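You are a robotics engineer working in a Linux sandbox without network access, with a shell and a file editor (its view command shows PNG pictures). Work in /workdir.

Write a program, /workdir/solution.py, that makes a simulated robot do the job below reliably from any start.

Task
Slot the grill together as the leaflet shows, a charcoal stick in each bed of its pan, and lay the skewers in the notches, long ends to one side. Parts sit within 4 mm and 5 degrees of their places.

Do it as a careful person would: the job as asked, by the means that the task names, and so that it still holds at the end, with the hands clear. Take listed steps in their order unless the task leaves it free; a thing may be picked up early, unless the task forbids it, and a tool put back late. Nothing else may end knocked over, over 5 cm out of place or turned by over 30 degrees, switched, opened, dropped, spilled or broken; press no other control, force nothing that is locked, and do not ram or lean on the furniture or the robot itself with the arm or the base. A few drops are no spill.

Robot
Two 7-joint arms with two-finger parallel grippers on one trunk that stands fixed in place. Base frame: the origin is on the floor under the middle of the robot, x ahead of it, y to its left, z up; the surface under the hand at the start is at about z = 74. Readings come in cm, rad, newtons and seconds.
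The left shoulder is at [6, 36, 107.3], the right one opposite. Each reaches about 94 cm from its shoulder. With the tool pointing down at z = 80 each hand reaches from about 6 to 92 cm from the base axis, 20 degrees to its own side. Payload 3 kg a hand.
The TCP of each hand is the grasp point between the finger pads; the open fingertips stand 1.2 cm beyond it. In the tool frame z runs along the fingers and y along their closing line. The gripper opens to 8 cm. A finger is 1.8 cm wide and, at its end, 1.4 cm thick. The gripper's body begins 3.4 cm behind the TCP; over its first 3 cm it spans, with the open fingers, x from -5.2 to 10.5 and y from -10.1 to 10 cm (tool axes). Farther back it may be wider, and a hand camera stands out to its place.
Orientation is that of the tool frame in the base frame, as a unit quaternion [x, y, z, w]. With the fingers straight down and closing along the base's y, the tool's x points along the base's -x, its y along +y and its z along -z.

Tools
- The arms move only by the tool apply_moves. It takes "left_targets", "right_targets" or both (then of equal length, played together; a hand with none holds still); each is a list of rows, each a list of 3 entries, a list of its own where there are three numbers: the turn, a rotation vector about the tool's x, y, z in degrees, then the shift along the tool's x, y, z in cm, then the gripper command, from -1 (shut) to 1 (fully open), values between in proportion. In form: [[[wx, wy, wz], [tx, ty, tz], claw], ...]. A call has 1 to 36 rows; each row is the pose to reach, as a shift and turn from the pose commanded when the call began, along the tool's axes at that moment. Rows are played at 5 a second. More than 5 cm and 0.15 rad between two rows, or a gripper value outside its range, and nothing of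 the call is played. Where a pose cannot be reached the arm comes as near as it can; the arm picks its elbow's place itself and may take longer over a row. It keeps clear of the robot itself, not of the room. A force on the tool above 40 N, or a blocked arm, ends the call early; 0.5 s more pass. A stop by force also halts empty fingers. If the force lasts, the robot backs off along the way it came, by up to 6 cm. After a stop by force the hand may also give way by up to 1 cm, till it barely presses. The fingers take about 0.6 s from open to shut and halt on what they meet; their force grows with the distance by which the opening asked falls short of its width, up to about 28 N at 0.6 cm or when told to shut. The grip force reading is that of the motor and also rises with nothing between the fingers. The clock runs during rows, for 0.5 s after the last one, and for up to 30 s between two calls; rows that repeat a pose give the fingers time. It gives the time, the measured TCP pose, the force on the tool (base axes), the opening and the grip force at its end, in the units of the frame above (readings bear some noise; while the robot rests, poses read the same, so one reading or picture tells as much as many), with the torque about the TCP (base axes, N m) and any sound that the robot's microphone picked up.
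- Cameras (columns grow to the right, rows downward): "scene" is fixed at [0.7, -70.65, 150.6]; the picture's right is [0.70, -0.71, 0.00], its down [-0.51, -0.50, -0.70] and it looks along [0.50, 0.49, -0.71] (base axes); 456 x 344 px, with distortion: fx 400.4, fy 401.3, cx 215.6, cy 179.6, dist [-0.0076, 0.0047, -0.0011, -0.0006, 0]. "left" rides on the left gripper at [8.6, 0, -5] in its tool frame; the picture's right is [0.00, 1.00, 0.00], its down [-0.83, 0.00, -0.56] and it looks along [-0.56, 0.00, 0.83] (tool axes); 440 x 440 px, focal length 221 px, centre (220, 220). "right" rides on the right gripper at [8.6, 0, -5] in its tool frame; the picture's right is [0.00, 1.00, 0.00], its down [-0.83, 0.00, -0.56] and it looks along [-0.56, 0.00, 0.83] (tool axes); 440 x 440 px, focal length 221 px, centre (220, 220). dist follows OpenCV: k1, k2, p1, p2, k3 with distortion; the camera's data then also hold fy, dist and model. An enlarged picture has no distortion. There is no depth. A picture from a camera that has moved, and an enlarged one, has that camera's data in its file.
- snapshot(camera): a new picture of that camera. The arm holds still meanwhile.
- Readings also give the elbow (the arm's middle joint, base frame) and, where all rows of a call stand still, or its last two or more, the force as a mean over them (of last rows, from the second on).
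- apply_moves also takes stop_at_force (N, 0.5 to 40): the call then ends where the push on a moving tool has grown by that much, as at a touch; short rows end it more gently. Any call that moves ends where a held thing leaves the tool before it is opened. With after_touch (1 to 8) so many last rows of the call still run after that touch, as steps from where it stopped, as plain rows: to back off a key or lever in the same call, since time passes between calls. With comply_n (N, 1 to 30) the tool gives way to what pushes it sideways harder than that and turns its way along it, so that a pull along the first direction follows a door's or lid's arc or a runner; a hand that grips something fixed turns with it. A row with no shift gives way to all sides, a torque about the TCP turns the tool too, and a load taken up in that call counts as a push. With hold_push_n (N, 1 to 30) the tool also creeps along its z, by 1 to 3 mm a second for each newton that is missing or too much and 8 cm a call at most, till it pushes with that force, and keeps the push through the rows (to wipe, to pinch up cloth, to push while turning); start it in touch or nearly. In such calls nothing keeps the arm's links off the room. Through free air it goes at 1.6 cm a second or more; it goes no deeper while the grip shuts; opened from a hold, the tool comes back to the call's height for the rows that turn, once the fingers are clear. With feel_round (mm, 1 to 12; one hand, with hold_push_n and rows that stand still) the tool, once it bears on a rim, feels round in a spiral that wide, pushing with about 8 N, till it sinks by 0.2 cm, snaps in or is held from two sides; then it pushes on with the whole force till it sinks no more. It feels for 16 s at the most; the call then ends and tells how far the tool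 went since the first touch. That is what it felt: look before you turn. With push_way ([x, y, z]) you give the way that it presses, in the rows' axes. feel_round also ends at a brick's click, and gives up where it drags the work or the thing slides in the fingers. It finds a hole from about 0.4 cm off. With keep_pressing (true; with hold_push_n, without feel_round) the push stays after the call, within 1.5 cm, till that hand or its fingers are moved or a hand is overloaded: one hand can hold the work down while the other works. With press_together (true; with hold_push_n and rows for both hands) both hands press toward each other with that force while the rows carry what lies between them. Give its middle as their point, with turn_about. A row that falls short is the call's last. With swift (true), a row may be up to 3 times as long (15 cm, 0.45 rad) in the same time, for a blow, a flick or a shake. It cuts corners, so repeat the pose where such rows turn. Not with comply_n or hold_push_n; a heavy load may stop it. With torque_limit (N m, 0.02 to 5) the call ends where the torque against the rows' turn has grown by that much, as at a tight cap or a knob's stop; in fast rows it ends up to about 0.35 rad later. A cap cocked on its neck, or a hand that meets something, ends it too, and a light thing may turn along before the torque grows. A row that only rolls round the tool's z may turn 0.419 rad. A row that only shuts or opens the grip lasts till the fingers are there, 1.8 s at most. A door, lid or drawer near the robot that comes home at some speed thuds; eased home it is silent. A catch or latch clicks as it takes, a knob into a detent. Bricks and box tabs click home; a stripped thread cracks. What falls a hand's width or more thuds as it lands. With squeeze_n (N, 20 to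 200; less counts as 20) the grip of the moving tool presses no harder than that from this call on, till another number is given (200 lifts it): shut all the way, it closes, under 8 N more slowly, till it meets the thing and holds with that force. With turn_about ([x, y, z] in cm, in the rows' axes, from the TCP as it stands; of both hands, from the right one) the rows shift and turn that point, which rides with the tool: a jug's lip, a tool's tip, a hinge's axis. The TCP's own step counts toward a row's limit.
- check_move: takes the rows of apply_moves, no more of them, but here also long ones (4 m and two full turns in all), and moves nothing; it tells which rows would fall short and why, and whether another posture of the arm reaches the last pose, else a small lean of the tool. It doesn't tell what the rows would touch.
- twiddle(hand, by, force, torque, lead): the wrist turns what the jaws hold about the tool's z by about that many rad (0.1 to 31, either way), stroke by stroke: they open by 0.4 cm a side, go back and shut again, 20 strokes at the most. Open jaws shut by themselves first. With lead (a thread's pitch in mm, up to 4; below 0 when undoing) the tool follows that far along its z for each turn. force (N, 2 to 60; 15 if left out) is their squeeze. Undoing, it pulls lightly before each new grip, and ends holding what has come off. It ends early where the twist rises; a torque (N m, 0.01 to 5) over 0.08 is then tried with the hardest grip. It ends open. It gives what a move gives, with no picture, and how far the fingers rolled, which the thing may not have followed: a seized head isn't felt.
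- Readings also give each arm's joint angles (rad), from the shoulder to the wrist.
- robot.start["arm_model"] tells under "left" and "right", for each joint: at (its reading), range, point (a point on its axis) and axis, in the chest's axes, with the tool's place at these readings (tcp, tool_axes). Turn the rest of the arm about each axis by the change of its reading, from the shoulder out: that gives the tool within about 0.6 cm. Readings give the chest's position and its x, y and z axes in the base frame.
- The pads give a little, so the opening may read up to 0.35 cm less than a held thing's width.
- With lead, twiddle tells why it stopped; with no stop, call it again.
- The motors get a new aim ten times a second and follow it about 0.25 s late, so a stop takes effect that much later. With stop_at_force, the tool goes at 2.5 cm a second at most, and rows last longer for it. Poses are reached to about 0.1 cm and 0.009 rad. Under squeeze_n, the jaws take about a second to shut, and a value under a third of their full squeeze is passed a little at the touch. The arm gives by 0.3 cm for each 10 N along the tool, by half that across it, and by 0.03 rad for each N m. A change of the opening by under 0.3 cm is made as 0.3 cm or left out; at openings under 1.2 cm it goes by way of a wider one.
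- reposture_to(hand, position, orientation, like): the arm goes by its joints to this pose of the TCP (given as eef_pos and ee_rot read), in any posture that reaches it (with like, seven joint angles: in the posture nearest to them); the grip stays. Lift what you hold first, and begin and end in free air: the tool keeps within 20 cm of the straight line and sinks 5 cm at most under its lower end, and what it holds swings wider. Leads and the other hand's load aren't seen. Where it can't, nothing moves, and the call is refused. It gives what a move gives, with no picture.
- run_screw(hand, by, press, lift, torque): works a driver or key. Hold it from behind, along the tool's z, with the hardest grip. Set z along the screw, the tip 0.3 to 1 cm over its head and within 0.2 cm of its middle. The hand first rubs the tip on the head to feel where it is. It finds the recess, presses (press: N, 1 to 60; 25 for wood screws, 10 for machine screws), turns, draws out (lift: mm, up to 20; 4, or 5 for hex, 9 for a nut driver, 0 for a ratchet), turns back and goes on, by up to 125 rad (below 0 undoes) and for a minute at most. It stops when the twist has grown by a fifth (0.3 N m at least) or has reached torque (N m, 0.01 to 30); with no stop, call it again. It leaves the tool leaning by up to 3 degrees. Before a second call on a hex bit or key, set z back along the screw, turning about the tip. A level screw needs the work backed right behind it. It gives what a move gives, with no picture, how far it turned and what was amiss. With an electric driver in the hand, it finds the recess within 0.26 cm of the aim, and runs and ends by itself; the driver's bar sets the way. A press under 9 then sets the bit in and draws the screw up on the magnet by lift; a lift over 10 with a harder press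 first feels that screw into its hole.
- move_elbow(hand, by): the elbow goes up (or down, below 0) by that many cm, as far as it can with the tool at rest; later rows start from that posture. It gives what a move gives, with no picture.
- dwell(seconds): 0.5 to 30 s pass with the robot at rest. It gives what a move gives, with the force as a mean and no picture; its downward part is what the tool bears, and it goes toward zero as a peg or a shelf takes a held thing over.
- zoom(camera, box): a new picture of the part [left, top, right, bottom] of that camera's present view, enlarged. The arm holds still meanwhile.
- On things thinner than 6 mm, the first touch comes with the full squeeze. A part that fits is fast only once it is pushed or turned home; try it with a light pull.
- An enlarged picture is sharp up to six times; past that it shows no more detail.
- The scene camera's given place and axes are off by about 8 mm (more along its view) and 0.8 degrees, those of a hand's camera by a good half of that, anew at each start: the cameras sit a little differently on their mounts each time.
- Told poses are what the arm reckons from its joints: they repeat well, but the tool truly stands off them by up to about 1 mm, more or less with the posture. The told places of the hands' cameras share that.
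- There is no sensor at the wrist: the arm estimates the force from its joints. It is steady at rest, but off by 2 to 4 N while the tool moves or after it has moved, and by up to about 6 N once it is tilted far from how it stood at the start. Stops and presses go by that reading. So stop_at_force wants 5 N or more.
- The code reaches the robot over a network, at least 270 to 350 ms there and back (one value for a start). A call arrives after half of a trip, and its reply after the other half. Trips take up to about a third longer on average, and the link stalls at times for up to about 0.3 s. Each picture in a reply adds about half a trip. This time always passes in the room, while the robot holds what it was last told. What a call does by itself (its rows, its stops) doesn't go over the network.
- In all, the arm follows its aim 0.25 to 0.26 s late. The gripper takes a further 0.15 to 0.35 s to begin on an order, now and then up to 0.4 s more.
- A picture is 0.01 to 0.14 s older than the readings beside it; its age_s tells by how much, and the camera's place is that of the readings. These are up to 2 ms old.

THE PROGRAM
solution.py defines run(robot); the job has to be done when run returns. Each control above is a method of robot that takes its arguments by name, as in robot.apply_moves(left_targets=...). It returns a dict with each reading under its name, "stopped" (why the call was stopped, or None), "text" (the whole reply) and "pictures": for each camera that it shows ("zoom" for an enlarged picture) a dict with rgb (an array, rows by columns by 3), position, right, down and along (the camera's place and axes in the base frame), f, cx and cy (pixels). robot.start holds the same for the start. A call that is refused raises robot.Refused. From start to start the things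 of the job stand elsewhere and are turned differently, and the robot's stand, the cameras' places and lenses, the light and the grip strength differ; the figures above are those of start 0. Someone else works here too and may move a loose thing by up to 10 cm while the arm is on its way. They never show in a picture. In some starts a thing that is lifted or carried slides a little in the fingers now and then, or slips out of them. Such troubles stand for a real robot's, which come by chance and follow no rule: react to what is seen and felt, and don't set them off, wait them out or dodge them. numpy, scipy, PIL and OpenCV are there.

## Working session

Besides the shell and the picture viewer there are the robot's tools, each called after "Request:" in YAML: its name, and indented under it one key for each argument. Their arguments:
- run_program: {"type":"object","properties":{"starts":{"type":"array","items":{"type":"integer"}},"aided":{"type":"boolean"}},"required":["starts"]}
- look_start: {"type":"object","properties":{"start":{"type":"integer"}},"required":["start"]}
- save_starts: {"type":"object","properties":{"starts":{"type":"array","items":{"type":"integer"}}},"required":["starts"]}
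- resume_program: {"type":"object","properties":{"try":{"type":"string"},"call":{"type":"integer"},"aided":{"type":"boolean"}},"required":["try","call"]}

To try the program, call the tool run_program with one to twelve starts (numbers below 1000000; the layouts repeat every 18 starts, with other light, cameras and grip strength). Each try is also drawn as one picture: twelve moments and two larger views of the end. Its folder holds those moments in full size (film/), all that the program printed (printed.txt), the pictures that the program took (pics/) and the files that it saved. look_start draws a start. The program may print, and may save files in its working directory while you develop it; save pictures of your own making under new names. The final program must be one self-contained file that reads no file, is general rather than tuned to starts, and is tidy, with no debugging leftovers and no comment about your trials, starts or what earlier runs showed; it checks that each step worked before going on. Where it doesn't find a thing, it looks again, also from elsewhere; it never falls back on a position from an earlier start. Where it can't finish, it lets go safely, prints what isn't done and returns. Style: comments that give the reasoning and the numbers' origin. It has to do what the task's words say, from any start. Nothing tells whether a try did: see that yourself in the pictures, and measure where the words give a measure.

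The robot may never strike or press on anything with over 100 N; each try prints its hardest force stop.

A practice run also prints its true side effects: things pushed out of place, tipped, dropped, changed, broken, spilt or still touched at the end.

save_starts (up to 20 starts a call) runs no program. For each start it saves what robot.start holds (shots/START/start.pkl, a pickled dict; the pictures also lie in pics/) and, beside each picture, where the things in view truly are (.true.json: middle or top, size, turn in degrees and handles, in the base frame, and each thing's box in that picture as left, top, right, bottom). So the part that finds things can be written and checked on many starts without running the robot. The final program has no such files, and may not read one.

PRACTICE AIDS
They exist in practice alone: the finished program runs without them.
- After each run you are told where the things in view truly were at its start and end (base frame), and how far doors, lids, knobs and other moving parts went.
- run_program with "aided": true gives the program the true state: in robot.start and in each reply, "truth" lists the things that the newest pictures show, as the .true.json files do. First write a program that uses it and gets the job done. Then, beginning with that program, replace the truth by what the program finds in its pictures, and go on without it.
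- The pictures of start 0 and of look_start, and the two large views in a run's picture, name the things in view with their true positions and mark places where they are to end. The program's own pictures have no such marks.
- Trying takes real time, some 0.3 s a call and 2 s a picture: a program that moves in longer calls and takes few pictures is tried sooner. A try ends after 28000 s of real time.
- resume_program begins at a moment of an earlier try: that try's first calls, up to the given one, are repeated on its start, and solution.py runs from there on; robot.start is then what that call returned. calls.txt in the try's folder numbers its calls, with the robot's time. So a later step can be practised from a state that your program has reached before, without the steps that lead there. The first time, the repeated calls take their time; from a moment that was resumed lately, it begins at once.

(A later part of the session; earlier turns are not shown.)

```bash
cd /workdir; cat src/e_arm.py
```

```text
# ---------------------------------------------------------------- the arms

# The left arm's links from its wrist's middle, with x toward the hand, level, and toward the
# elbow. y runs inward along the wrist's hinge, to the side from which the forearm holds it.
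WRIST_LINK = box((0, 9), 4.6, 4.6)
WRIST = box(5, (-4.8, 13), 5)
FOREARM = join([box((0, 24), (3, 13), 4.5, turn(y=-12)), box((22, 44), 6, (-11, 6), turn(y=-12))])


class Arm:
    """One arm with its gripper and its camera. pose is where its tool stands."""

    def __init__(self, robot, side):
        self.robot, self.side = robot, side
        self.outward = 1 if side == "left" else -1
        self.shoulder = np.array([6, 36 * self.outward, 107.3])
        self.mount, self.wood = CAMERA_MOUNT, None
        # What it holds, by which grip, and the tool's pose and the thing's parent as it was taken.
        self.held = self.grip = self.origin = None
        self.pose = self.read(robot.start)
        self.gap = 8

    def read(self, reply):
        """Notes the opening and the joint angles in a reply, and returns the tool's pose in it."""
        self.opening, self.angles = reply[f"{self.side}_opening"], reply[f"{self.side}_joint angles"]
        pose = shift(*reply[f"{self.side}_eef_pos"])
        pose[:3, :3] = Rotation.from_quat(reply[f"{self.side}_ee_rot"]).as_matrix()
        return pose

    def joints(self, poses):
        """Wrist and elbow for these tool poses, the elbow being up.

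        By the arm's model, the wrist lies 20.7 behind the TCP and 8.8 beside the tool's axis, and
        the upper arm and the forearm are 32.66 and 39.28 long.
        """
        axis, back = poses[..., :3, 2], self.shoulder - poses[..., :3, 3]
        wrist = poses[..., :3, 3] - 20.7 * axis + 8.8 * unit(back - axis * dot(back, axis)[..., None])
        span = norm(wrist - self.shoulder, axis=-1, keepdims=True)
        ahead = (wrist - self.shoulder) / span
        along = np.minimum((span ** 2 + 32.66 ** 2 - 39.28 ** 2) / (2 * span), 32.66)
        rise = np.sqrt(np.maximum(32.66 ** 2 - along ** 2, 0))
        return wrist, self.shoulder + along * ahead + rise * unit(UP - ahead * ahead[..., 2:])

    def polar(self, poses):
        """Poses as azimuth, radius and height from the shoulder, the tool's tilt about the radius
        and across it, and its twist. Straight lines in these keep the wrist in its range."""
        offset = poses[..., :3, 3] - self.shoulder
        local = spin(-heading(offset)) @ poses @ DOWN
        axis = local[..., :3, 2]
        tilt = unit(np.cross(UP, axis)) * np.degrees(np.arccos(np.clip(axis[..., 2:], -1, 1)))
        twist = heading((steps_to_poses(np.concatenate([0 * tilt, -tilt], -1)) @ local)[..., :3, 0])
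        # The last joint turns by 164 degrees either way from a twist of 45 degrees inward.
        middle = -45 * self.outward
        return np.stack([heading(offset), norm(offset[..., :2], axis=-1), offset[..., 2],
                         tilt[..., 0], tilt[..., 1], (twist - middle + 180) % 360 - 180 + middle], -1)

    def from_polar(self, polar):
        return (shift(*self.shoulder) @ spin(polar[..., 0])
                @ steps_to_poses(polar[..., [1, 1, 2, 3, 4, 4]] * [1, 0, 1, 1, 1, 0])
                @ spin(polar[..., 5]) @ DOWN)

    def between(self, start, end, shares):
        first, last = self.polar(np.array([start, end]))
        return self.from_polar(first + np.multiply.outer(shares, last - first))

    def strain(self, poses):
        """0 for poses in easy reach, rising toward the arm's limits, and infinite past them."""
        wrist, elbow = self.joints(poses)
        span, polar = norm(wrist - self.shoulder, axis=-1), self.polar(poses)
        bend = np.degrees(np.arccos(np.clip(dot(unit(wrist - elbow), poses[..., :3, 2]), -1, 1)))
        twist = abs(polar[..., 5] + 45 * self.outward) + abs(polar[..., 3])
        # The joints' ranges let the wrist come 21.3 to 71.9 from the shoulder.
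        # Far across the chest, the arm would get in the way of the other one.
        room = np.stack([(71.6 - span) / 1.5, (span - 22.5) / 3, (bend - 10) / 15, (156 - twist) / 15,
                         (72 + polar[..., 0] * self.outward) / 15])
        return np.where(room < 0, np.inf, np.maximum(1 - room, 0) ** 2).sum(0)

    def solid(self, poses, gap, loaded=True):
        """The arm at all of these poses, with what it holds."""
        poses = np.reshape(poses, (-1, 4, 4))
        wrist, elbow = self.joints(poses)
        load = self.held.local @ self.held.shape.solid if self.held and loaded else join([])
        hinge = np.cross(poses[:, :3, 2], wrist - elbow)
        mirror = np.diag([1, self.outward, 1, 1])
        to_hand = (poses @ shift(z=-20.7))[:, :3, 3] - wrist
        return join([swept(poses, join([hand_solid(gap), box(4.5, 4.5, (-26, -10)), load])),
                     swept(frames(wrist, to_hand, np.cross(poses[:, :3, 2], to_hand)), WRIST_LINK),
                     swept(frames(wrist, np.cross(hinge, UP), hinge), mirror @ WRIST),
                     swept(frames(wrist, elbow - wrist, hinge), mirror @ FOREARM)])

    def play(self, poses, **options):
        rows = [[step[3:].tolist(), step[:3].tolist(), self.gap / 4 - 1]
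                for step in (step_between(self.pose, pose) for pose in poses)]
        try:
            reply = self.robot.apply_moves(**{f"{self.side}_targets": rows}, **options)
        except self.robot.Refused as refusal:
            raise Trouble(f"the {self.side} arm refused a move ({refusal})") from refusal
        measured = self.read(reply)
        # The readings scatter by more than the arm misses its aim, so the aim is kept if it is near.
        self.pose = poses[-1] if close(poses[-1], measured, 0.15, 0.5) else measured
        return reply["stopped"]

    def move(self, goal, gently=False):
        """Goes to the goal, easing in and out. A gentle move ends at a touch; returns whether the
        tool got there, which any other move has to."""
        stride, swing = (0.6, 2) if gently else (4.5, 8)
        probe = self.between(self.pose, goal, np.linspace(0, 1, 21))
        steps = np.array([step_between(*pair) for pair in zip(probe, probe[1:])])
        effort = 20 * max(norm(steps[:, :3], axis=1).max() / stride,
                          norm(steps[:, 3:], axis=1).max() / swing)
        calls = int(effort / 21) + 1
        # The eased profile peaks at 1.5 times its mean speed.
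        shares = np.linspace(0, 1, int(1.5 * effort / calls) + 4)[1:]
        shares = shares ** 2 * (3 - 2 * shares)
        start = self.pose
        for call in range(calls):
            # The force reading is off by up to 4 N in motion; twice that is a real touch.
            stopped = self.play(self.between(start, goal, (call + shares) / calls),
                                **({"stop_at_force": 8} if gently else {}))
            if stopped:
                break
        if self.lost_hold():
            raise Trouble(f"the {self.held.shape.name} slipped out of the fingers")
        if gently:
            return close(self.pose, goal, 0.35, 2)
        if stopped or not close(self.pose, goal, 1, 4):
            raise Trouble(f"the {self.side} arm did not get where it was sent")
        return True

    def wipe(self, way):
        """Presses down with 10 N, well over the error of the force reading, and slides that way."""
        shares = np.r_[np.zeros(6), np.linspace(0, 1, 30)]
        self.play([shift(*way * share) @ self.pose for share in shares], hold_push_n=10,
                  push_way=(-UP @ self.pose[:3, :3]).tolist())

    def lost_hold(self):
        return self.held and self.opening < self.grip.width / 2

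    def set_gap(self, gap, **options):
        self.gap = gap
        self.play([self.pose] * 2, **options)

    def reposture(self):
        """Takes the posture that is nearest to the one of the start, with the tool where it is."""
        try:
            self.pose = self.read(self.robot.reposture_to(
                hand=self.side, position=self.pose[:3, 3].tolist(),
                orientation=Rotation.from_matrix(self.pose[:3, :3]).as_quat().tolist(),
                like=list(self.robot.start[f"{self.side}_joint angles"])))
        except self.robot.Refused as refusal:
            print(f"The {self.side} arm keeps its posture ({refusal}).")

    def picture(self, window=None):
        if window is None:
            return self.robot.snapshot(camera=self.side)["pictures"][self.side]
        return self.robot.zoom(camera=self.side, box=list(map(float, window)))["pictures"]["zoom"]

    def look(self, in_the_way=join([]), at=None):
        """A view through the hand's camera, enlarged round the points at, if any."""
        window = None
        if at is not None:
            local = carry(inv(self.pose @ self.mount), at)
            pixels = 220 + 221 * local[:, :2] / local[:, 2:]
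            half = min(220, np.ptp(pixels, axis=0).max() / 2 + 15)
            middle = np.clip((pixels.min(0) + pixels.max(0)) / 2, half, 440 - half)
            window = np.r_[middle - half, middle + half]
        picture = self.picture(window)
        camera = shift(*picture["position"])
        camera[:3, :3] = Rotation.from_matrix(
            np.transpose([picture["right"], picture["down"], picture["along"]])).as_matrix()
        self.pose = camera @ inv(CAMERA_MOUNT)
        fingers_and_palm = self.pose @ hand_solid(self.opening)[:7]
        return View(picture, self.pose @ self.mount, join([fingers_and_palm, in_the_way]), self.wood)

    def calibrate(self):
        """Finds the camera's true mount from pictures of the open and the shut fingers."""
        pictures = []
        for gap, windows in ((0, [(130, 260, 310, 440)]),
                             (8, [(0, 260, 180, 440), (260, 260, 440, 440)])):
            self.set_gap(gap)
            pictures += [(self.picture(window), self.opening) for window in windows]
        mount, support = true_mount(pictures)
        if support > 0.7:
            self.mount = mount

    def camera_at(self, x, y, z, yaw, pitch):
        """The tool pose that puts the camera there; y and yaw count toward this arm's side."""
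        return (shift(x, y * self.outward, z) @ turn(z=yaw * self.outward) @ DOWN @ turn(y=pitch)
                @ shift(*-CAMERA_MOUNT[:3, 3]))
```

```bash
cd /workdir; cat src/f_plan.py
```

```text
# ---------------------------------------------------------------- planning

# pick and hold are the tool's pose in the thing's frame as the fingers come and once they are shut.
# gap is the opening on the way, width the opening on the thing, cost how awkward the grip is.
Grip = namedtuple("Grip", "pick hold gap width cost")
# relay is the grip by which the other hand takes the thing over at the target, if it does.
Plan = namedtuple("Plan", "cost arm thing grip target relay", defaults=[None])


def release_gap(grip):
    """Just enough to let go: in the pan's outer beds the fingers have no more room."""
    return np.clip(grip.width + 0.5, 1.5, 8)


def pinches(shape, grip):
    """Whether a grip holds a plate by its edges, so that a finger is under it once it stands."""
    return shape in PLATES and grip.width > 1


def release_pose(thing, target):
    """Where the tool lets go of what it holds: a skewer 2 mm up, so that it is never pressed."""
    return shift(z=0.2 if thing.shape is SKEWER else 0.03) @ target @ inv(thing.local)


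def on_grill(tool):
    """Whether a tool that lets go in this pose does so on the grill, not on the table."""
    return tool[2, 3] > TABLE + 6


def grips(shape, spots, gap, width, back=0, pitches=(), rolls=(), skews=(), flipped=0):
    """Grips at spots, each (frame with y along the closing line, cost), with the TCP that far back.

    The hand may pitch about the closing line. It may also come rolled about a round thing or
    skewed to a light one, which then turns into line as the fingers shut.
    """
    found = []
    for (spot, cost), flip, pitch, roll, skew in itertools.product(
            spots, (0, 1), *([0, *both(*angles)] for angles in (pitches, rolls, skews))):
        tool = turn(z=180 * flip) @ DOWN @ turn(y=pitch) @ shift(z=-back)
        if clearance(spot @ tool @ hand_solid(gap)[6:], shape.solid) > 0.15:
            found.append(Grip(spot @ turn(z=skew) @ turn(x=roll) @ tool, spot @ tool,
                              min(8, gap + abs(skew) * width / 60), width,
                              cost + flip * flipped + abs(pitch) / 8 + abs(roll) / 6 + abs(skew) / 5))
    return found


STALK_SPOTS = [(shift(6.3), 0), (shift(7.5), 0.7), (shift(9), 2.5), (shift(11), 5),
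               (shift(-5.1) @ turn(z=180), 4)]
GRIPS = {
    # By a slotted block, across it.
    BASE: grips(BASE, [(shift(x, 0, 3.1) @ turn(z=90), 0) for x in SLOTS], 5.2, 3.6),
    # Plates by their faces, over their middle of mass and as deep as the palm allows; or off
    # their middle, to leave room for the other hand. That one pinches a fallen plate by its
    # edges, with one finger in the cut-out or in a notch and the fingertips on the table.
    END_PLATE: grips(END_PLATE, [(shift(z=7), 0), (shift(z=7.3), 1)], 1.8, 0.28, pitches=(5, 10))
    + grips(END_PLATE, [(shift(x, 0, 7.5), 4) for x in both(4, 4.8)], 3, 0.28, pitches=(20, 30))
    + grips(END_PLATE, [(shift(z=3.5) @ turn(x=a), 2) for a in both(90)], 8, 7, 0.98),
    SIDE_PLATE: grips(SIDE_PLATE, [(shift(z=5.4), 0), (shift(z=6), 1)], 1.8, 0.28, pitches=(5, 10))
    + grips(SIDE_PLATE, [(shift(x, 0, 6), 4) for x in both(1.7)], 3, 0.28, pitches=(20,))
    + grips(SIDE_PLATE, [(shift(x, 0, 3.7) @ turn(x=a), 2) for x in both(3.4) for a in both(90)],
            8, 7.3, 0.98),
    # By a long wall, with the fingertips just over the middle ridge.
    PAN: grips(PAN, [(shift(0, y, z), cost) for y in both(3.85) for z, cost in ((2.5, 0), (2.7, 1))],
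               2, 0.28, pitches=(5, 10)),
    # By its sides, in a bed with a narrow opening; or by its ends, in a bed over the pan's walls.
    STICK: grips(STICK, [(shift(x), abs(x)) for x in (0, 1.1, -1.1, 2.2, -2.2)], 5.2, 3.3, 0.62,
                 pitches=(8, 16, 23, 28, 33, 40), skews=(12, 25, 35))
    + grips(STICK, [(shift(), 3)], 3.8, 3.3, 0.62, pitches=(8, 16))
    + grips(STICK, [(shift(x), 7) for x in (0, 2.2, -2.2)], 5.2, 3.3, 0.7, pitches=(28, 33, 40),
            rolls=(10,), skews=(12,))
    + grips(STICK, [(shift(y=y) @ turn(z=90), 2 + abs(y)) for y in (0, 0.8, -0.8)], 8, 6.5, 0.4,
            pitches=(10, 20, 30, 40))
    + grips(STICK, [(turn(z=90), 6)], 8, 6.5, 1.8),
    # By the stalk, since the meat would keep a dent; best with the meat under the camera.
    # The more the hand is rolled, the shallower and narrower it has to grip to stay off the table.
    SKEWER: [grip for gap, back, rolls, extra in
             ((2.6, 0.5, (8,), 0), (1.7, 0.7, (8, 16), 1.5), (1.6, 0.82, (20,), 3))
             for grip in grips(SKEWER, [(spot, cost + extra) for spot, cost in STALK_SPOTS], gap, 0.7,
                               back, pitches=(8, 16, 25), rolls=rolls, skews=(15,), flipped=3)],
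}
# Where the shut fingertips press on a thing to draw it along, coming from 7 mm over its top.
PRESSES = {
    shape: grips(shape, [(top @ shift(z=0.7) @ twist, 0) for top in tops
                         for twist in spin(np.arange(0, 180, 30))], 0, 0, 1.2, pitches=(15, 30, 45))
    for shape, tops in (
        (STICK, [shift(x, 0, 1.5) for x in (0, *both(2.2))]),
        (SKEWER, [shift(x, 0, 0.4) for x in (11, -5)]),
        (END_PLATE, [shift(z=4.5) @ turn(x=a) for a in both(90)]),
        (SIDE_PLATE, [shift(x, 0, 4) @ turn(x=a) for x in (0, *both(12)) for a in both(90)]))}
# Poses of a plate between the hands: high before the chest, and tilted so that both point down.
MEETINGS = stack(shift(*place) @ turn(z=yaw) @ turn(x=roll)
                 for place in lattice((40, 46, 52), (-6, 0, 6), TABLE + 26)
                 for yaw in range(0, 360, 15) for roll in both(45))
# From 8 cm short of a grip, the thing is in the middle of the hand camera's picture.
STAND_OFF = shift(z=-8)
# The room that a moving arm keeps; the survey's errors are a few mm.
MARGIN = 2
# Rather than follow a plan that costs over EASY, the thing is laid down and taken anew.
EASY, HARD = 7, 30
PAN_PLACE = shift(z=6.5)


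def leaflet_steps(long_ends, pan=PAN_PLACE):
    """The parts in the leaflet's order, each with its places in the frame of the grill's base.

    The slots' floor is 1.6 high. The end plates' cut-outs are 7 above that and take the pan's tabs
    (2.1 above its bottom); their slits are 7.5 above it and meet those of the side plates (2.5).
    """
    return [(END_PLATE, [shift(x, 0, 1.6) @ turn(z=90) for x in SLOTS]),
            (PAN, [PAN_PLACE]),
            (STICK, [pan @ shift(x, 0, 1.9) @ turn(z=90) for x in BEDS]),
            (SIDE_PLATE, [shift(0, y, 6.6) for y in SLITS]),
            (SKEWER, [shift(x, 0, 13.64) @ turn(z=90 * long_ends) for x in NOTCHES])]


def either_way(shape, pose):
    """The poses in which the shape fills the same place."""
    return pose @ spin([0] if shape is SKEWER else [0, 180])


def targets(shape, stand, places):
    """The poses that fill these places of a grill whose base has the pose stand."""
    return join(either_way(shape, stand @ place) for place in places)


class Planner:
    """Chooses grips, free spots, viewpoints and paths that are in reach and touch nothing."""

    def __init__(self, world, arms):
        self.world, self.arms = world, arms

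    def crowding(self, arm, pose, gap, thing, support, reserved=join([])):
        """The cost of the hand's way to a grip or a release: it may come close to the table and
        to what supports the thing, and should keep away from all else."""
        solid = arm.solid(pose @ np.array([shift(z=-back) for back in (0, 2, 4, 6, 8)]), gap, False)
        # The fingertips are rounded, so the corners of their boxes may overlap things a little.
        near = [other.solid for other in support if other is not thing]
        play = clearance(solid, join([TABLE_SOLID, *near]))
        if play < -0.08:
            return np.inf
        room = clearance(solid, join([self.world.solid(thing, *support), reserved]))
        return 4 * max(1.2 - room, 0) ** 2 + 20 * max(0.05 - play, 0) if room > 0.25 else np.inf

    def other(self, arm):
        return self.arms[arm is self.arms[0]]

    def around(self, thing):
        """All that a thing may bump into when it slides."""
        on_board = self.world.floor(thing.pose[None, :3, 3]) > TABLE
        return self.world.solid(thing, *(self.world.all(TRAY) if on_board else []))

    def taking(self, arm, thing, grip, reserved=join([])):
        carried = isinstance(thing.parent, Thing)
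        support = self.world.group(thing.parent) if carried else self.world.all(TRAY)
        # A thing that the fingers turn into line needs the room to swing.
        turned = thing.pose @ grip.pick @ inv(grip.hold)
        if (abs(turned[:3, 0] @ thing.pose[:3, 1]) > 0.1
                and clearance(turned @ thing.shape.solid, self.around(thing)) < 0.5):
            return np.inf
        return self.crowding(arm, thing.pose @ grip.pick, grip.gap, thing, support, reserved)

    def reaching(self, arm, drops):
        return arm.strain(drops) + arm.strain(shift(z=7) @ drops)

    def leaving(self, arm, thing, grip, drop):
        support = self.world.group(self.world.base) if on_grill(drop) else []
        # A place is not free while a like part lies amiss in it.
        like = join(other.solid for other in support if other.shape is thing.shape and other is not thing)
        if clearance(drop @ inv(grip.hold) @ thing.shape.solid, like) < 0:
            return np.inf
        return self.crowding(arm, drop, release_gap(grip), thing, support)

    def options(self, things, choices=GRIPS):
        """(cost, arm, thing, grip) for the grips on these things, the cheapest first. A grip that
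        has failed on a thing costs more each time."""
        options = []
        for thing, arm in itertools.product(things, self.arms):
            if arm.held is thing:
                options.append((arm.grip.cost, arm, thing, arm.grip._replace(hold=inv(thing.local))))
            elif not isinstance(thing.parent, Arm):
                choice = choices[thing.shape]
                picks = thing.pose @ stack(grip.pick for grip in choice)
                strains = arm.strain(picks) + arm.strain(picks @ STAND_OFF)
                options += [(grip.cost + strain + 1.5 * thing.failed.count(id(grip)), arm, thing, grip)
                            for grip, strain in zip(choice, strains)]
        return sorted(options, key=lambda option: option[0])

    def plan(self, things, goals, costs=0, limit=HARD, reserved=join([])):
        """The cheapest way, under limit, to bring one of these like things to one of the goals
        (with their own costs) in one grip; or None."""
        best = None
        for cost, arm, thing, grip in self.options(things) if len(goals) else []:
            if cost + np.min(costs) >= limit:
                break
            if pinches(thing.shape, grip):
                continue
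            drops = goals @ grip.hold
            # Other things being equal, the way is short and the wrist turns little.
            way = arm.polar(drops) - arm.polar(thing.pose @ grip.pick)
            totals = cost + costs + self.reaching(arm, drops) + abs(way) @ [2, 2, 0, 0, 0, 1] / 1000
            if totals.min() < limit and arm.held is not thing:
                totals += self.taking(arm, thing, grip, reserved)
            for k in np.argsort(totals)[:20]:
                if totals[k] < limit:
                    total = totals[k] + self.leaving(arm, thing, grip, drops[k])
                    if total < limit:
                        best, limit = Plan(total, arm, thing, grip, goals[k]), total
        return best

    def easiest(self, thing, limit, reserved=join([])):
        """The cost of the easiest grip on a thing, or limit if that is less."""
        for cost, arm, _, grip in self.options([thing]):
            if cost < limit:
                limit = min(limit, cost + self.taking(arm, thing, grip, reserved))
        return limit

    def walled_in(self, thing, reserved):
        """Whether a thing will be much harder to take once the reserved room is built up."""
        limit = max(self.easiest(thing, HARD) + 2, 4)
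        return limit < HARD and self.easiest(thing, limit, reserved) == limit

    def free_spots(self, thing, reserved):
        """Poses in which a thing could lie on the table, each with a cost for want of room."""
        others = join([self.world.solid(thing), reserved])
        spots, costs = [], []
        for place in lattice(np.arange(30, 85, 3), np.arange(-51, 52, 3), TABLE + at_rest(thing.shape)[2, 3]):
            inside = self.world.inside_table(place)
            if inside > 1 and clearance(box(1, 1, 1, shift(*place)), others) > 2:
                for spot in shift(*place) @ spin(np.arange(0, 360, 30)):
                    room = clearance(spot @ thing.shape.solid, others)
                    if room > 2:
                        spots.append(spot)
                        costs.append(5 - room + max(5 - inside, 0) / 4)
        return stack(spots), np.array(costs)

    def detour(self, thing, goals, reserved):
        """A plan that lays a thing on a free spot from which it can be brought to a target."""
        if not isinstance(thing.parent, Arm) and self.easiest(thing, HARD) == HARD:
            return None
        spots, costs = self.free_spots(thing, reserved)
        # Only spots count from which an arm that gets to the target can take the thing plainly.
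        choice = sorted(GRIPS[thing.shape], key=lambda grip: grip.cost)
        drops = swept(goals, stack(grip.hold for grip in choice if grip.cost < 3))
        costs = costs + norm(spots[:, :3, 3] - thing.pose[:3, 3], axis=1) / 30 + np.min(
            [arm.strain(spots @ choice[0].hold) + self.reaching(arm, drops).min() for arm in self.arms], 0)
        for _ in range(12):
            chosen = np.argsort(costs)[:400]
            plan = self.plan([thing], spots[chosen], costs[chosen])
            if not plan:
                break
            laid = Thing(thing.shape, plan.target)
            if (self.plan([laid], goals, limit=EASY, reserved=reserved)
                    and not self.walled_in(laid, reserved)):
                return plan
            costs[norm(spots[:, :3, 3] - plan.target[:3, 3], axis=1) < 5] += 1.5
        return None

    def relay(self, thing, goals):
        """A plan that pinches a fallen plate and holds it out to the other hand, which can then
        bring it to one of the goals."""
        best, limit = None, HARD
        for cost, giver, _, pinch in self.options([thing]):
            if cost >= limit or not pinches(thing.shape, pinch):
                continue
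            cost += self.taking(giver, thing, pinch)
            taker = self.other(giver)
            for grip in GRIPS[thing.shape]:
                if (pinches(thing.shape, grip) or
                        clearance(pinch.hold @ hand_solid(8), grip.hold @ hand_solid(grip.gap)) < 0.8):
                    continue
                # Each hand is at its grip, or on its way to it or from it.
                ways = [(arm, MEETINGS[:, None] @ hold @ np.array([np.eye(4), STAND_OFF]))
                        for arm, hold in ((giver, pinch.hold), (taker, grip.hold))]
                totals = (cost + grip.cost + self.reaching(taker, goals @ grip.hold).min()
                          + sum((arm.strain(way) + 1 + way[..., 2, 2]).sum(1) for arm, way in ways))
                for k in np.argsort(totals):
                    if totals[k] >= limit:
                        break
                    solids = [arm.solid(way[k], gap) for (arm, way), gap in zip(ways, (8, grip.gap))]
                    if clearance(*solids) > 0.7 and clearance(join(solids), self.world.solid()) > 3:
                        best, limit = Plan(totals[k], giver, thing, pinch, MEETINGS[k], grip), totals[k]
        return best

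    def freeing(self, thing, way):
        """How far a thing has to slide that way till it is easy to take; infinite if it bumps into
        something first, or leaves the part of the table that is known."""
        world, own, others = self.world, thing.pose, self.around(thing)
        room = min(clearance(thing.solid, others), 0.3) - 0.15
        inside, found = min(world.inside_table(own[:3, 3]), 0), []
        for length in np.arange(1.5, 22, 1.5):
            thing.pose = shift(*way * length) @ own
            if clearance(thing.solid, others) < room or world.inside_table(thing.pose[:3, 3]) < inside:
                break
            thing.pose = world.lying(thing.shape, thing.pose)
            if self.easiest(thing, 2 * EASY) < 2 * EASY:
                found.append(length)
            # It goes 3 cm farther if it can, since it may lag or turn.
            if len(found) == 3:
                break
        thing.pose = own
        return max(found, default=np.inf)

    def drag(self, thing):
        """A plan that draws a thing which no grip gets at toward where one does, by pressing on
        it. If the hand cannot follow all the way, a later plan does the rest."""
        best, limit = None, HARD
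        if thing.parent or thing.shape not in PRESSES:
            return None
        presses, boards = self.options([thing], PRESSES), self.world.all(TRAY)
        middle = carry(thing.pose, thing.shape.corners).mean(0)
        for way in spin(heading(thing.pose[:3, 0]) + np.arange(0, 360, 30))[:, :3, 0]:
            length = self.freeing(thing, way)
            for cost, arm, _, press in presses:
                if cost + length / 5 >= limit:
                    break
                # A thing keeps its heading only if it is drawn by its middle or its leading end.
                lead = (thing.pose @ press.pick @ shift(z=1.2))[:3, 3] - middle
                if norm((lead - max(lead @ way, 0) * way)[:2]) > 1.2:
                    continue
                worst = 0
                for gone in np.arange(0, length + 1, 1.5):
                    slid = shift(*way * gone) @ thing.pose
                    pose = slid @ press.pick
                    worst = max(worst, arm.strain(pose) + self.crowding(arm, pose, 0, thing, boards))
                    if cost + worst + length / 5 >= limit:
                        break
                    total = cost + worst + length / 5 + (length - gone) / 2
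                    if gone > 2 and total < limit:
                        best, limit = Plan(total, arm, thing, press, slid), total
        return best

    def serves(self, arm, shape, place):
        """Whether the arm easily gets such a part to that place. Plates cannot be laid down for
        the other hand to take, so it has to reach one of them, too."""
        easy = [grip for grip in GRIPS[shape] if grip.cost < 1.1]
        strains = self.reaching(arm, swept(either_way(shape, place), stack(grip.hold for grip in easy)))
        if shape in PLATES:
            plates = stack(plate.pose for plate in self.world.all(shape))
            strains += arm.strain(swept(plates, stack(grip.pick for grip in easy))).min(initial=np.inf)
        return strains.min() < 1

    def workable(self, base_pose):
        return all(any(self.serves(arm, shape, base_pose @ place) for arm in self.arms)
                   for shape, places in leaflet_steps(self.long_ends(base_pose)) for place in places)

    def long_ends(self, base_pose):
        """The side of the base (along its y) that faces the arm nearest to the skewers."""
        skewers = np.mean([skewer.pose[:3, 3] for skewer in self.world.all(SKEWER)] or [UP], 0)
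        arm = min(self.arms, key=lambda arm: norm(arm.shoulder - skewers))
        return 1 if (arm.shoulder - base_pose[:3, 3]) @ base_pose[:3, 1] > 0 else -1

    def better_stands(self, base):
        """Poses close to the base's own in which all of the grill is in reach, with their costs."""
        others, own = self.world.solid(base), self.world.lying(BASE, base.pose)
        changes = lattice(np.arange(-15, 16, 1.5), np.arange(-15, 16, 1.5), np.arange(-90, 91, 10))
        # Its ends go 0.25 cm for each degree.
        costs = norm(changes * [1, 1, 0.25], axis=1) / 3
        found = []
        for k in np.argsort(costs):
            pose = shift(*changes[k, :2]) @ own @ turn(z=changes[k, 2])
            room = clearance(pose @ BASE.solid, others)
            ends = carry(pose, lattice(both(13), both(6), 0))
            if room > 1 and min(map(self.world.inside_table, ends)) > 0 and self.workable(pose):
                found.append((pose, costs[k] + max(3 - room, 0)))
                if len(found) == 20:
                    break
        return stack(pose for pose, _ in found), np.array([cost for _, cost in found])

    def obstacles(self, arm):
        other = self.other(arm)
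        return join([TABLE_SOLID, self.world.solid(), other.solid(other.pose, other.gap)])

    def clear_of_all(self, arm, pose):
        """The pose raised till the arm and its load are free by the margin."""
        obstacles = self.obstacles(arm)
        return next((raised for raised in (shift(z=rise) @ pose for rise in np.arange(2, 12, 0.5))
                     if clearance(arm.solid(raised, arm.gap), obstacles) >= MARGIN), shift(z=12) @ pose)

    def within_reach(self, arm, pose, height):
        """The pose at that height, drawn in or pushed out as far as the arm's reach asks."""
        polar = arm.polar(pose)
        polar[2] = height - arm.shoulder[2]
        poses = arm.from_polar(polar + np.outer([0, *both(*range(1, 16))], np.eye(6)[1]))
        return poses[np.isfinite(arm.strain(poses)).argmax()]

    def path(self, arm, goal, lowest):
        """Waypoints up, across at the lowest clear height from lowest on, and down to the goal;
        none if there is no clear way."""
        obstacles = self.obstacles(arm)
        room = min(MARGIN, clearance(arm.solid([arm.pose, goal], arm.gap), obstacles)) - 0.3
        for height in np.arange(max(lowest, min(arm.pose[2, 3], goal[2, 3])), 124, 2.5):
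            tops = [self.within_reach(arm, end, max(height, end[2, 3])) for end in (arm.pose, goal)]
            points = [arm.pose, *tops, goal]
            legs = [arm.between(*pair, np.linspace(0, 1, count))
                    for pair, count in zip(zip(points, points[1:]), (8, 40, 8))]
            if all(clearance(arm.solid(leg, arm.gap), obstacles) >= room for leg in legs):
                return [end for start, end in zip(points, points[1:-1])
                        if not close(start, end, 0.3, 1) and not close(end, goal, 0.3, 1)] + [goal]
        return []

    def viewpoint(self, arm, thing, pose):
        """A pose from which the arm's camera has a free, slanting view of a part's long side."""
        obstacles, middle = self.obstacles(arm), (pose @ shift(z=6))[:3, 3]
        other = self.other(arm)
        points = carry(pose, thing.shape.edges[::8, :3])
        angles = lattice(np.arange(0, 360, 10), (28, 36, 45), (26, 32, 38, 44))
        # The camera looks 34 degrees off the fingers; the part is to be 4 below the picture's middle.
        poses = np.array([shift(*middle) @ turn(z=azimuth) @ turn(y=elevation) @ shift(-distance)
                          @ turn(y=-elevation) @ DOWN @ turn(y=elevation - 52)
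                          @ shift(*-CAMERA_MOUNT[:3, 3]) for azimuth, elevation, distance in angles])
        eyes = (poses @ arm.mount)[:, :3, 3]
        facing = abs(unit(eyes - middle) @ pose[:3, 1])
        costs = arm.strain(poses) + 4 * (1 - facing) + angles[:, 2] / 30
        best, limit = None, 8
        for k in np.argsort(costs):
            if costs[k] >= limit:
                break
            solid = arm.solid(poses[k], arm.gap)
            if (clearance(solid, obstacles) > 3
                    and clearance(solid, other.solid([other.pose, shift(z=-8) @ other.pose], 8)) > 4):
                cost = costs[k] + 5 * hidden(points, eyes[k], obstacles).mean()
                if cost < limit and self.path(arm, poses[k], 0):
                    best, limit = poses[k], cost
        if best is None:
            raise Trouble(f"no place to see the {thing.shape.name} from")
        return best
```

```bash
cd /workdir; cat src/g_job.py
```

```text
# ---------------------------------------------------------------- the job

# Camera stations for each arm (x, y toward its side, z, yaw, pitch). From the first round the
# cameras see all that the arms reach; the second looks behind what stands in their way.
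PARK = 27, 66, 114, -45, 5
UPRIGHT = 44, 30, 117, 0, 15
ROUNDS = [[UPRIGHT, (64, 28, 117, 0, 15), (52, 2, 117, 0, 20), PARK],
          [(55, 55, 115, -40, 25), (68, 40, 114, -80, 25), (62, 12, 115, 70, 25),
           (38, 15, 115, 0, 30), PARK]]
# How a part may have slid in the fingers: in their plane, hardly out of it. The pan's figure
# takes in the difference between the arms, since only the other hand's camera guides it.
IN_HAND = {**dict.fromkeys(PLATES, [0.5, 0.06, 0.4, 0.7, 3, 0.7]), PAN: [0.5, 0.2, 0.4, 0.7, 3, 0.7],
           **dict.fromkeys(SMALL, [0.17, 0.06, 0.13, 0.3, 1.2, 0.3])}


class Job:
    def __init__(self, robot):
        self.arms = [Arm(robot, side) for side in ("left", "right")]
        self.world = World()
        self.planner = Planner(self.world, self.arms)
        self.other = self.planner.other
        self.stands = None

    def travel(self, arm, goal):
        # An empty hand passes over the height of the finished grill, in case things were moved.
        far = not arm.held and not close(arm.pose, goal, 6, 30)
        points = self.planner.path(arm, goal, TABLE + 18 * far)
        if not points:
            raise Trouble(f"the {arm.side} arm has no free way")
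        for point in points:
            arm.move(point)

    def park(self, arm):
        if not close(arm.pose, arm.camera_at(*PARK), 1, 5):
            self.travel(arm, arm.camera_at(*PARK))

    def send(self, arm, goal):
        self.park(self.other(arm))
        self.travel(arm, goal)

    def unwind(self, arm):
        """The shoulder's first and third joint wind up against each other whenever the upper arm
        passes the upright. There, high over the table, they unwind with the tool at rest."""
        if abs(arm.angles[2]) > 0.8:
            self.send(arm, arm.camera_at(*UPRIGHT))
            arm.reposture()

    def look(self, arm, at=None):
        other = self.other(arm)
        hand = other.pose @ hand_solid(other.opening)
        return arm.look(join([hand, other.solid(other.pose, other.opening, False)[len(hand):]]), at)

    def survey(self, thorough=False):
        self.stands, views = None, []
        for stations in ROUNDS:
            for arm in self.arms:
                self.unwind(arm)
                own = []
                for station in stations:
                    self.send(arm, arm.camera_at(*station))
                    if not arm.held:
                        arm.gap = 8
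                        if arm.mount is CAMERA_MOUNT:
                            arm.calibrate()
                    own.append(self.look(arm))
                    if arm.held:
                        own[-1].hand = join([own[-1].hand, arm.held.solid])
                if arm.wood is None:
                    arm.wood = wood_colour(own)
                for view in own:
                    view.wood = arm.wood
                views += own
            if self.world.take_stock(views) and not thorough:
                break

    def steps(self):
        """The leaflet's steps for the grill as it stands: the first skewer tells the long ends'
        side, and the beds are where the pan is, which has 3 mm of play along its length."""
        base = self.world.base
        parts = {thing.shape: thing.local for thing in self.world.riders(base)[::-1]}
        long_ends = np.sign(parts[SKEWER][1, 0]) if SKEWER in parts else self.planner.long_ends(base.pose)
        return leaflet_steps(long_ends, parts.get(PAN, PAN_PLACE))

    def fills(self, thing, place):
        """Whether a thing sits in a place of the grill: 4 mm and 5 degrees, less what is unsure."""
        return thing.parent is self.world.base and any(
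            close(pose, thing.local, 0.35 * thing.slack, 4.5 * thing.slack)
            for pose in either_way(thing.shape, place))

    def state(self):
        """For each step: the shape, its open places, and the things of it that fill none."""
        for shape, places in self.steps():
            things = self.world.all(shape)
            yield (shape, [place for place in places if not any(self.fills(t, place) for t in things)],
                   [t for t in things if not any(self.fills(t, place) for place in places)])

    def grill_to_come(self, stand, shape):
        """The room that a grill on this stand will have taken by the end of this shape's step."""
        solids = [stand @ BASE.solid]
        for part, places in self.steps():
            solids.append(swept(stand @ stack(places), part.solid))
            if part is shape:
                return join(solids)

    def detour(self, thing, stand, places):
        return self.planner.detour(thing, targets(thing.shape, stand, places),
                                   self.grill_to_come(stand, thing.shape))

    def shifting(self, base):
        """A plan that brings the bare base to where all of the grill is in reach, if it is not."""
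        stands_well = not (base.parent or base.askew) and self.planner.workable(base.pose)
        if stands_well or self.world.riders(base):
            return None
        plan = self.planner.plan([base], *(self.stands or self.planner.better_stands(base)))
        # Later plans keep to this stand, since other things may be cleared out of its way first.
        self.stands = plan and (plan.target[None], 0)
        return plan

    def next_plan(self):
        """What to move next, or None when all places are filled."""
        base, planner = self.world.base, self.planner
        if base is None:
            raise Trouble("the base is not to be seen")
        to_do = [step for step in self.state() if step[1]]
        if not to_do:
            return None
        shifting = self.shifting(base)
        stand = shifting.target if shifting else base.pose
        held = [arm.held for arm in self.arms if arm.held]
        # What the growing grill would wall in is laid aside while the hand still gets at it.
        for shape, places, things in to_do[1:]:
            for thing in things if shape not in PLATES else []:
                if thing in held or not held and planner.walled_in(thing, self.grill_to_come(stand, shape)):
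                    plan = self.detour(thing, stand, places)
                    if plan:
                        return plan
        if shifting:
            return shifting
        shape, places, things = to_do[0]
        # A part in a hand comes first, then one that lies amiss on the grill, or a fallen plate.
        things = ([thing for thing in things if thing in held]
                  or [thing for thing in things if thing.parent is base]
                  or [thing for thing in things if thing.parent is None] or things)
        if not things:
            raise Trouble(f"no {shape.name} is to be seen")
        # The farthest place gets the first choice among the parts; one on the grill takes the nearest.
        middle = np.mean([thing.pose[:3, 3] for thing in things], 0)
        places.sort(key=lambda place: norm((stand @ place)[:3, 3] - middle),
                    reverse=things[0].parent is not base)
        goals = targets(shape, stand, places)
        plans = itertools.chain(
            (planner.plan(things, targets(shape, stand, [place]), limit=EASY) for place in places),
            (self.detour(thing, stand, places) for thing in things if shape not in PLATES),
            (planner.plan(things, targets(shape, stand, [place])) for place in places),
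            (planner.relay(thing, goals) for thing in things if shape in PLATES),
            map(planner.drag, things))
        plan = next(filter(None, plans), None)
        if not plan:
            # If it is only just off its place, it shall not hold up the rest.
            for thing in things:
                thing.slack = 2
            raise Trouble(f"there is no way to get a {shape.name} to its place")
        return plan

    def face(self, arm, thing, pose):
        """Brings an empty hand's camera before the long side that a part has at this pose."""
        arm.gap = 8
        self.travel(arm, self.planner.viewpoint(arm, thing, pose))

    def close_up(self, arm, thing):
        return self.look(arm, carry(thing.pose, thing.shape.corners * 1.3 - [0, 0, 2]))

    def approach(self, arm, thing, grip):
        """Brings the hand before its grip, and returns the doubt that is left about the thing."""
        spread = thing.spread
        thing.failed.append(id(grip))
        self.unwind(arm)
        if thing.shape not in SMALL:
            self.unwind(self.other(arm))
        if thing.shape in PLATES and thing.parent and not thing.askew:
            # From over its grip the camera sees a plate edge on, so it first looks at its face.
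            self.park(self.other(arm))
            self.face(arm, thing, thing.pose)
            views = [self.close_up(arm, thing)]
            self.world.measure(thing.parent, views, thing.parent.spread)
            self.world.measure(thing, views, [0.3, 0.1, 0.1, 1, 0.5, 0.5])
            spread = [0.05, 0.25, 0.05, 1, 0.1, 1]
        arm.gap = grip.gap
        self.send(arm, thing.pose @ grip.pick @ STAND_OFF)
        return spread

    def close_in(self, arm, thing, grip, spread):
        """Brings the fingers to their grip after a close look. Returns False if that look shows
        the grip to be impossible, so that the plan has to be made anew."""
        # A small thing is looked at once more from just above, since it may have been moved, and
        # so is a plate that nearly fills the opening.
        for short in (3, 0) if thing.shape in SMALL or pinches(thing.shape, grip) else (0,):
            self.world.measure(thing, [self.look(arm)], spread)
            goal = thing.pose @ grip.pick
            if not np.isfinite(self.planner.taking(arm, thing, grip) + arm.strain(goal)):
                arm.move(self.planner.clear_of_all(arm, arm.pose))
                return False
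            back = (inv(goal) @ arm.pose)[2, 3]
            arm.move(goal @ shift(z=back))
            if not arm.move(goal @ shift(z=-short), gently=True):
                raise Trouble(f"the hand met something on its way to the {thing.shape.name}")
        return True

    def grasp(self, arm, thing, grip):
        # The gripper's full squeeze can crush a stalk; 20 N is its least.
        arm.set_gap(0, squeeze_n=20 if thing.shape in SMALL else 200)
        if not -0.12 - 0.15 * grip.width < arm.opening - grip.width < 0.22:
            arm.set_gap(grip.gap)
            arm.move(arm.pose @ STAND_OFF)
            raise Trouble(f"the fingers missed the {thing.shape.name}")
        arm.held, arm.grip, arm.origin = thing, grip._replace(cost=0), (arm.pose, thing.parent)
        thing.parent, thing.local, thing.failed, thing.slack = arm, inv(grip.hold), [], 1

    def pick(self, arm, thing, grip):
        """Takes a thing and lifts it. Returns False if the plan has to be made anew."""
        if not self.close_in(arm, thing, grip, self.approach(arm, thing, grip)):
            return False
        self.grasp(arm, thing, grip)
        # A stick that has rolled in the fingers is 3 mm narrower, and would roll again in its bed.
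        rolled = thing.shape is STICK and arm.opening < grip.width - 0.17
        if rolled:
            arm.grip = grip._replace(cost=EASY)
        arm.move(self.planner.clear_of_all(arm, arm.pose))
        return not rolled

    def drag(self, arm, thing, press, target):
        way = (target - thing.pose)[:3, 3]
        if self.close_in(arm, thing, press, self.approach(arm, thing, press)):
            self.world.lose(thing)
            arm.wipe(way)
            arm.move(arm.pose @ STAND_OFF)
            self.survey()

    def hand_over(self, giver, meeting, grip):
        thing, taker = giver.held, self.other(giver)
        self.send(giver, meeting @ inv(thing.local))
        taker.gap = grip.gap
        self.travel(taker, thing.pose @ grip.pick @ STAND_OFF)
        if not self.close_in(taker, thing, grip, [0.15, 0.3, 0.15, 2, 0.5, 2]):
            raise Trouble(f"the {thing.shape.name} hangs out of reach")
        self.grasp(taker, thing, grip)
        # If it has to be put away, then into the holder.
        taker.origin = next(((slot @ grip.hold, parent) for parent, shape, slot
                             in self.world.vacant_slots() if shape is thing.shape))
        giver.held = None
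        giver.set_gap(8)
        giver.move(giver.pose @ STAND_OFF)

    def watch(self, arm, thing):
        """The other hand's view of a part at the grill, brought into line with the grill as it
        was last measured, which cancels the difference between the two arms."""
        base, view = self.world.base, self.close_up(self.other(arm), thing)
        seen = self.world.expect(base, [view], [0.2, 0.2, 0.1, 0.1, 0.1, 0.3])
        view.camera = base.pose @ inv(seen) @ view.camera
        return view

    def find_grill(self, arm, view):
        """Measures the grill under a held part. The pan hides it from the hand that holds it, and
        a stick has to meet the pan, wherever in its play that sits."""
        world, shape = self.world, arm.held.shape
        if shape is STICK:
            pan, = world.all(PAN)
            world.base.pose = world.expect(pan, [view], lying_spread(PAN)) @ inv(pan.local)
        else:
            views = [self.look(self.other(arm)) if shape is PAN else view]
            world.measure(world.base, views, lying_spread(BASE))

    def find_load(self, arm, view):
        """Measures how a part sits in the fingers."""
        thing = arm.held
        pose = self.world.expect(thing, [view], IN_HAND[thing.shape])
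        # The skewers differ in girth, which spoils so close a fit: only a clear slide counts.
        if thing.shape is not SKEWER:
            thing.pose = pose
        elif not close(pose, thing.pose, 2, 12):
            raise Trouble("the skewer has slid in the fingers")

    def seat(self, arm, target):
        """Sets the held part into its place in the grill, and measures how it sits there. A large
        part is watched by the other hand, since its own camera sees it edge on."""
        thing, base = arm.held, self.world.base
        place, watched = inv(base.pose) @ target, thing.shape not in SMALL
        self.send(arm, self.planner.clear_of_all(arm, target @ inv(thing.local)))
        if watched:
            self.face(self.other(arm), thing, target)
        for _ in range(3):
            view = self.look(arm)
            self.find_grill(arm, view)
            self.find_load(arm, self.watch(arm, thing) if watched else view)
            target = base.pose @ place
            goal = release_pose(thing, target)
            above = shift(z=arm.pose[2, 3] - goal[2, 3]) @ goal
            arm.move(above)
            if arm.move(goal, gently=True):
                if watched:
                    self.find_load(arm, self.watch(arm, thing))
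                if not watched or close(thing.pose, target, 0.4, 3):
                    break
            arm.move(above)
        else:
            raise Trouble(f"the {thing.shape.name} does not go home")
        self.let_go(arm, base)
        thing.local = place
        views = [self.watch(arm, thing) if watched else self.look(arm)]
        # A small part in its seat has its height from that; only one that is amiss may lie higher.
        self.world.measure(thing, views, SETTLED if watched else lying_spread(thing.shape))
        if not self.fills(thing, place):
            self.world.measure(thing, views, SETTLED)
        elif thing.shape in PLATES:
            # Its slot holds a plate more exactly than the camera measures it.
            thing.local = place

    def set_down(self, arm, goal, parent=None):
        """Lowers the hand to the goal, or till its load touches, and lets go. It comes from high
        enough for a load that hangs from the fingers."""
        self.send(arm, self.planner.clear_of_all(arm, shift(z=5) @ goal))
        arm.move(goal, gently=True)
        self.let_go(arm, parent)

    def put_back(self, arm):
        """Returns the load to where it was taken. Off the grill it may catch on something and
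        drop the rest of the way, so it is left to the survey to find it."""
        thing = arm.held
        self.set_down(arm, *arm.origin)
        if thing.parent is not self.world.base:
            self.world.lose(thing)

    def put(self, arm, target):
        thing, goal = arm.held, release_pose(arm.held, target)
        if on_grill(goal):
            self.seat(arm, target)
        else:
            self.set_down(arm, goal)
            self.world.measure(thing, [self.look(arm)], lying_spread(thing.shape))

    def let_go(self, arm, parent):
        arm.held.attach(parent)
        arm.held = None
        arm.set_gap(release_gap(arm.grip))
        arm.move(arm.pose @ STAND_OFF)

    def back_off(self):
        """Brings the hands clear of the work, and notes whether they still hold what they did."""
        for arm in self.arms:
            if arm.held:
                arm.set_gap(0)
            if arm.lost_hold():
                self.world.lose(arm.held)
                arm.held = None
            if arm.pose[2, 3] < TABLE + 22:
                arm.move(self.planner.clear_of_all(arm, arm.pose))

    def carry_out(self, plan):
        """Returns whether a thing was put where the plan has it."""
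        _, arm, thing, grip, target, relay = plan
        if grip.width == 0:
            self.drag(arm, thing, grip, target)
        elif arm.held or self.pick(arm, thing, grip):
            if not relay:
                self.put(arm, target)
                return True
            self.hand_over(arm, target, relay)
        return False

    def work(self):
        """Moves part after part. It surveys the table first, after any trouble, and to check the
        result, and it gives up after five troubles in a row or four moves for each part."""
        troubles = moves = 0
        while troubles < 5 and moves < 64:
            try:
                self.back_off()
                for arm in self.arms:
                    # A load is not carried about for a survey, but a plate goes back into its
                    # holder only at need. If putting it back has failed, the survey comes first.
                    upright = arm.held and arm.held.shape in PLATES and not pinches(arm.held.shape, arm.grip)
                    if arm.held and troubles in ((3,) if upright else (1, 3)):
                        self.put_back(arm)
                self.survey(thorough=troubles > 1)
                surveyed = moves
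                while moves < 64 and (plan := self.next_plan()):
                    moves += 1
                    if self.carry_out(plan):
                        troubles = 0
                if moves == surveyed:
                    return
            except Trouble as trouble:
                print(f"Trouble: {trouble}.")
                troubles += 1

    def finish(self):
        """Leaves the hands empty and out of the way, and tells what is not done."""
        try:
            self.back_off()
            for arm in self.arms:
                if arm.held:
                    self.put_back(arm)
                self.park(arm)
        except Trouble as trouble:
            print(f"The hands are not clear: {trouble}.")
        if self.world.base is None:
            print("Not done: the grill's base was not found.")
            return
        for thing in self.world.things:
            thing.slack = 1
        undone = [f"{len(places)} x {shape.name}" for shape, places, _ in self.state() if places]
        print(f"Not done: {', '.join(undone)}." if undone else "The grill is built and laid.")


def run(robot):
    job = Job(robot)
    try:
        job.work()
    finally:
        job.finish()
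```

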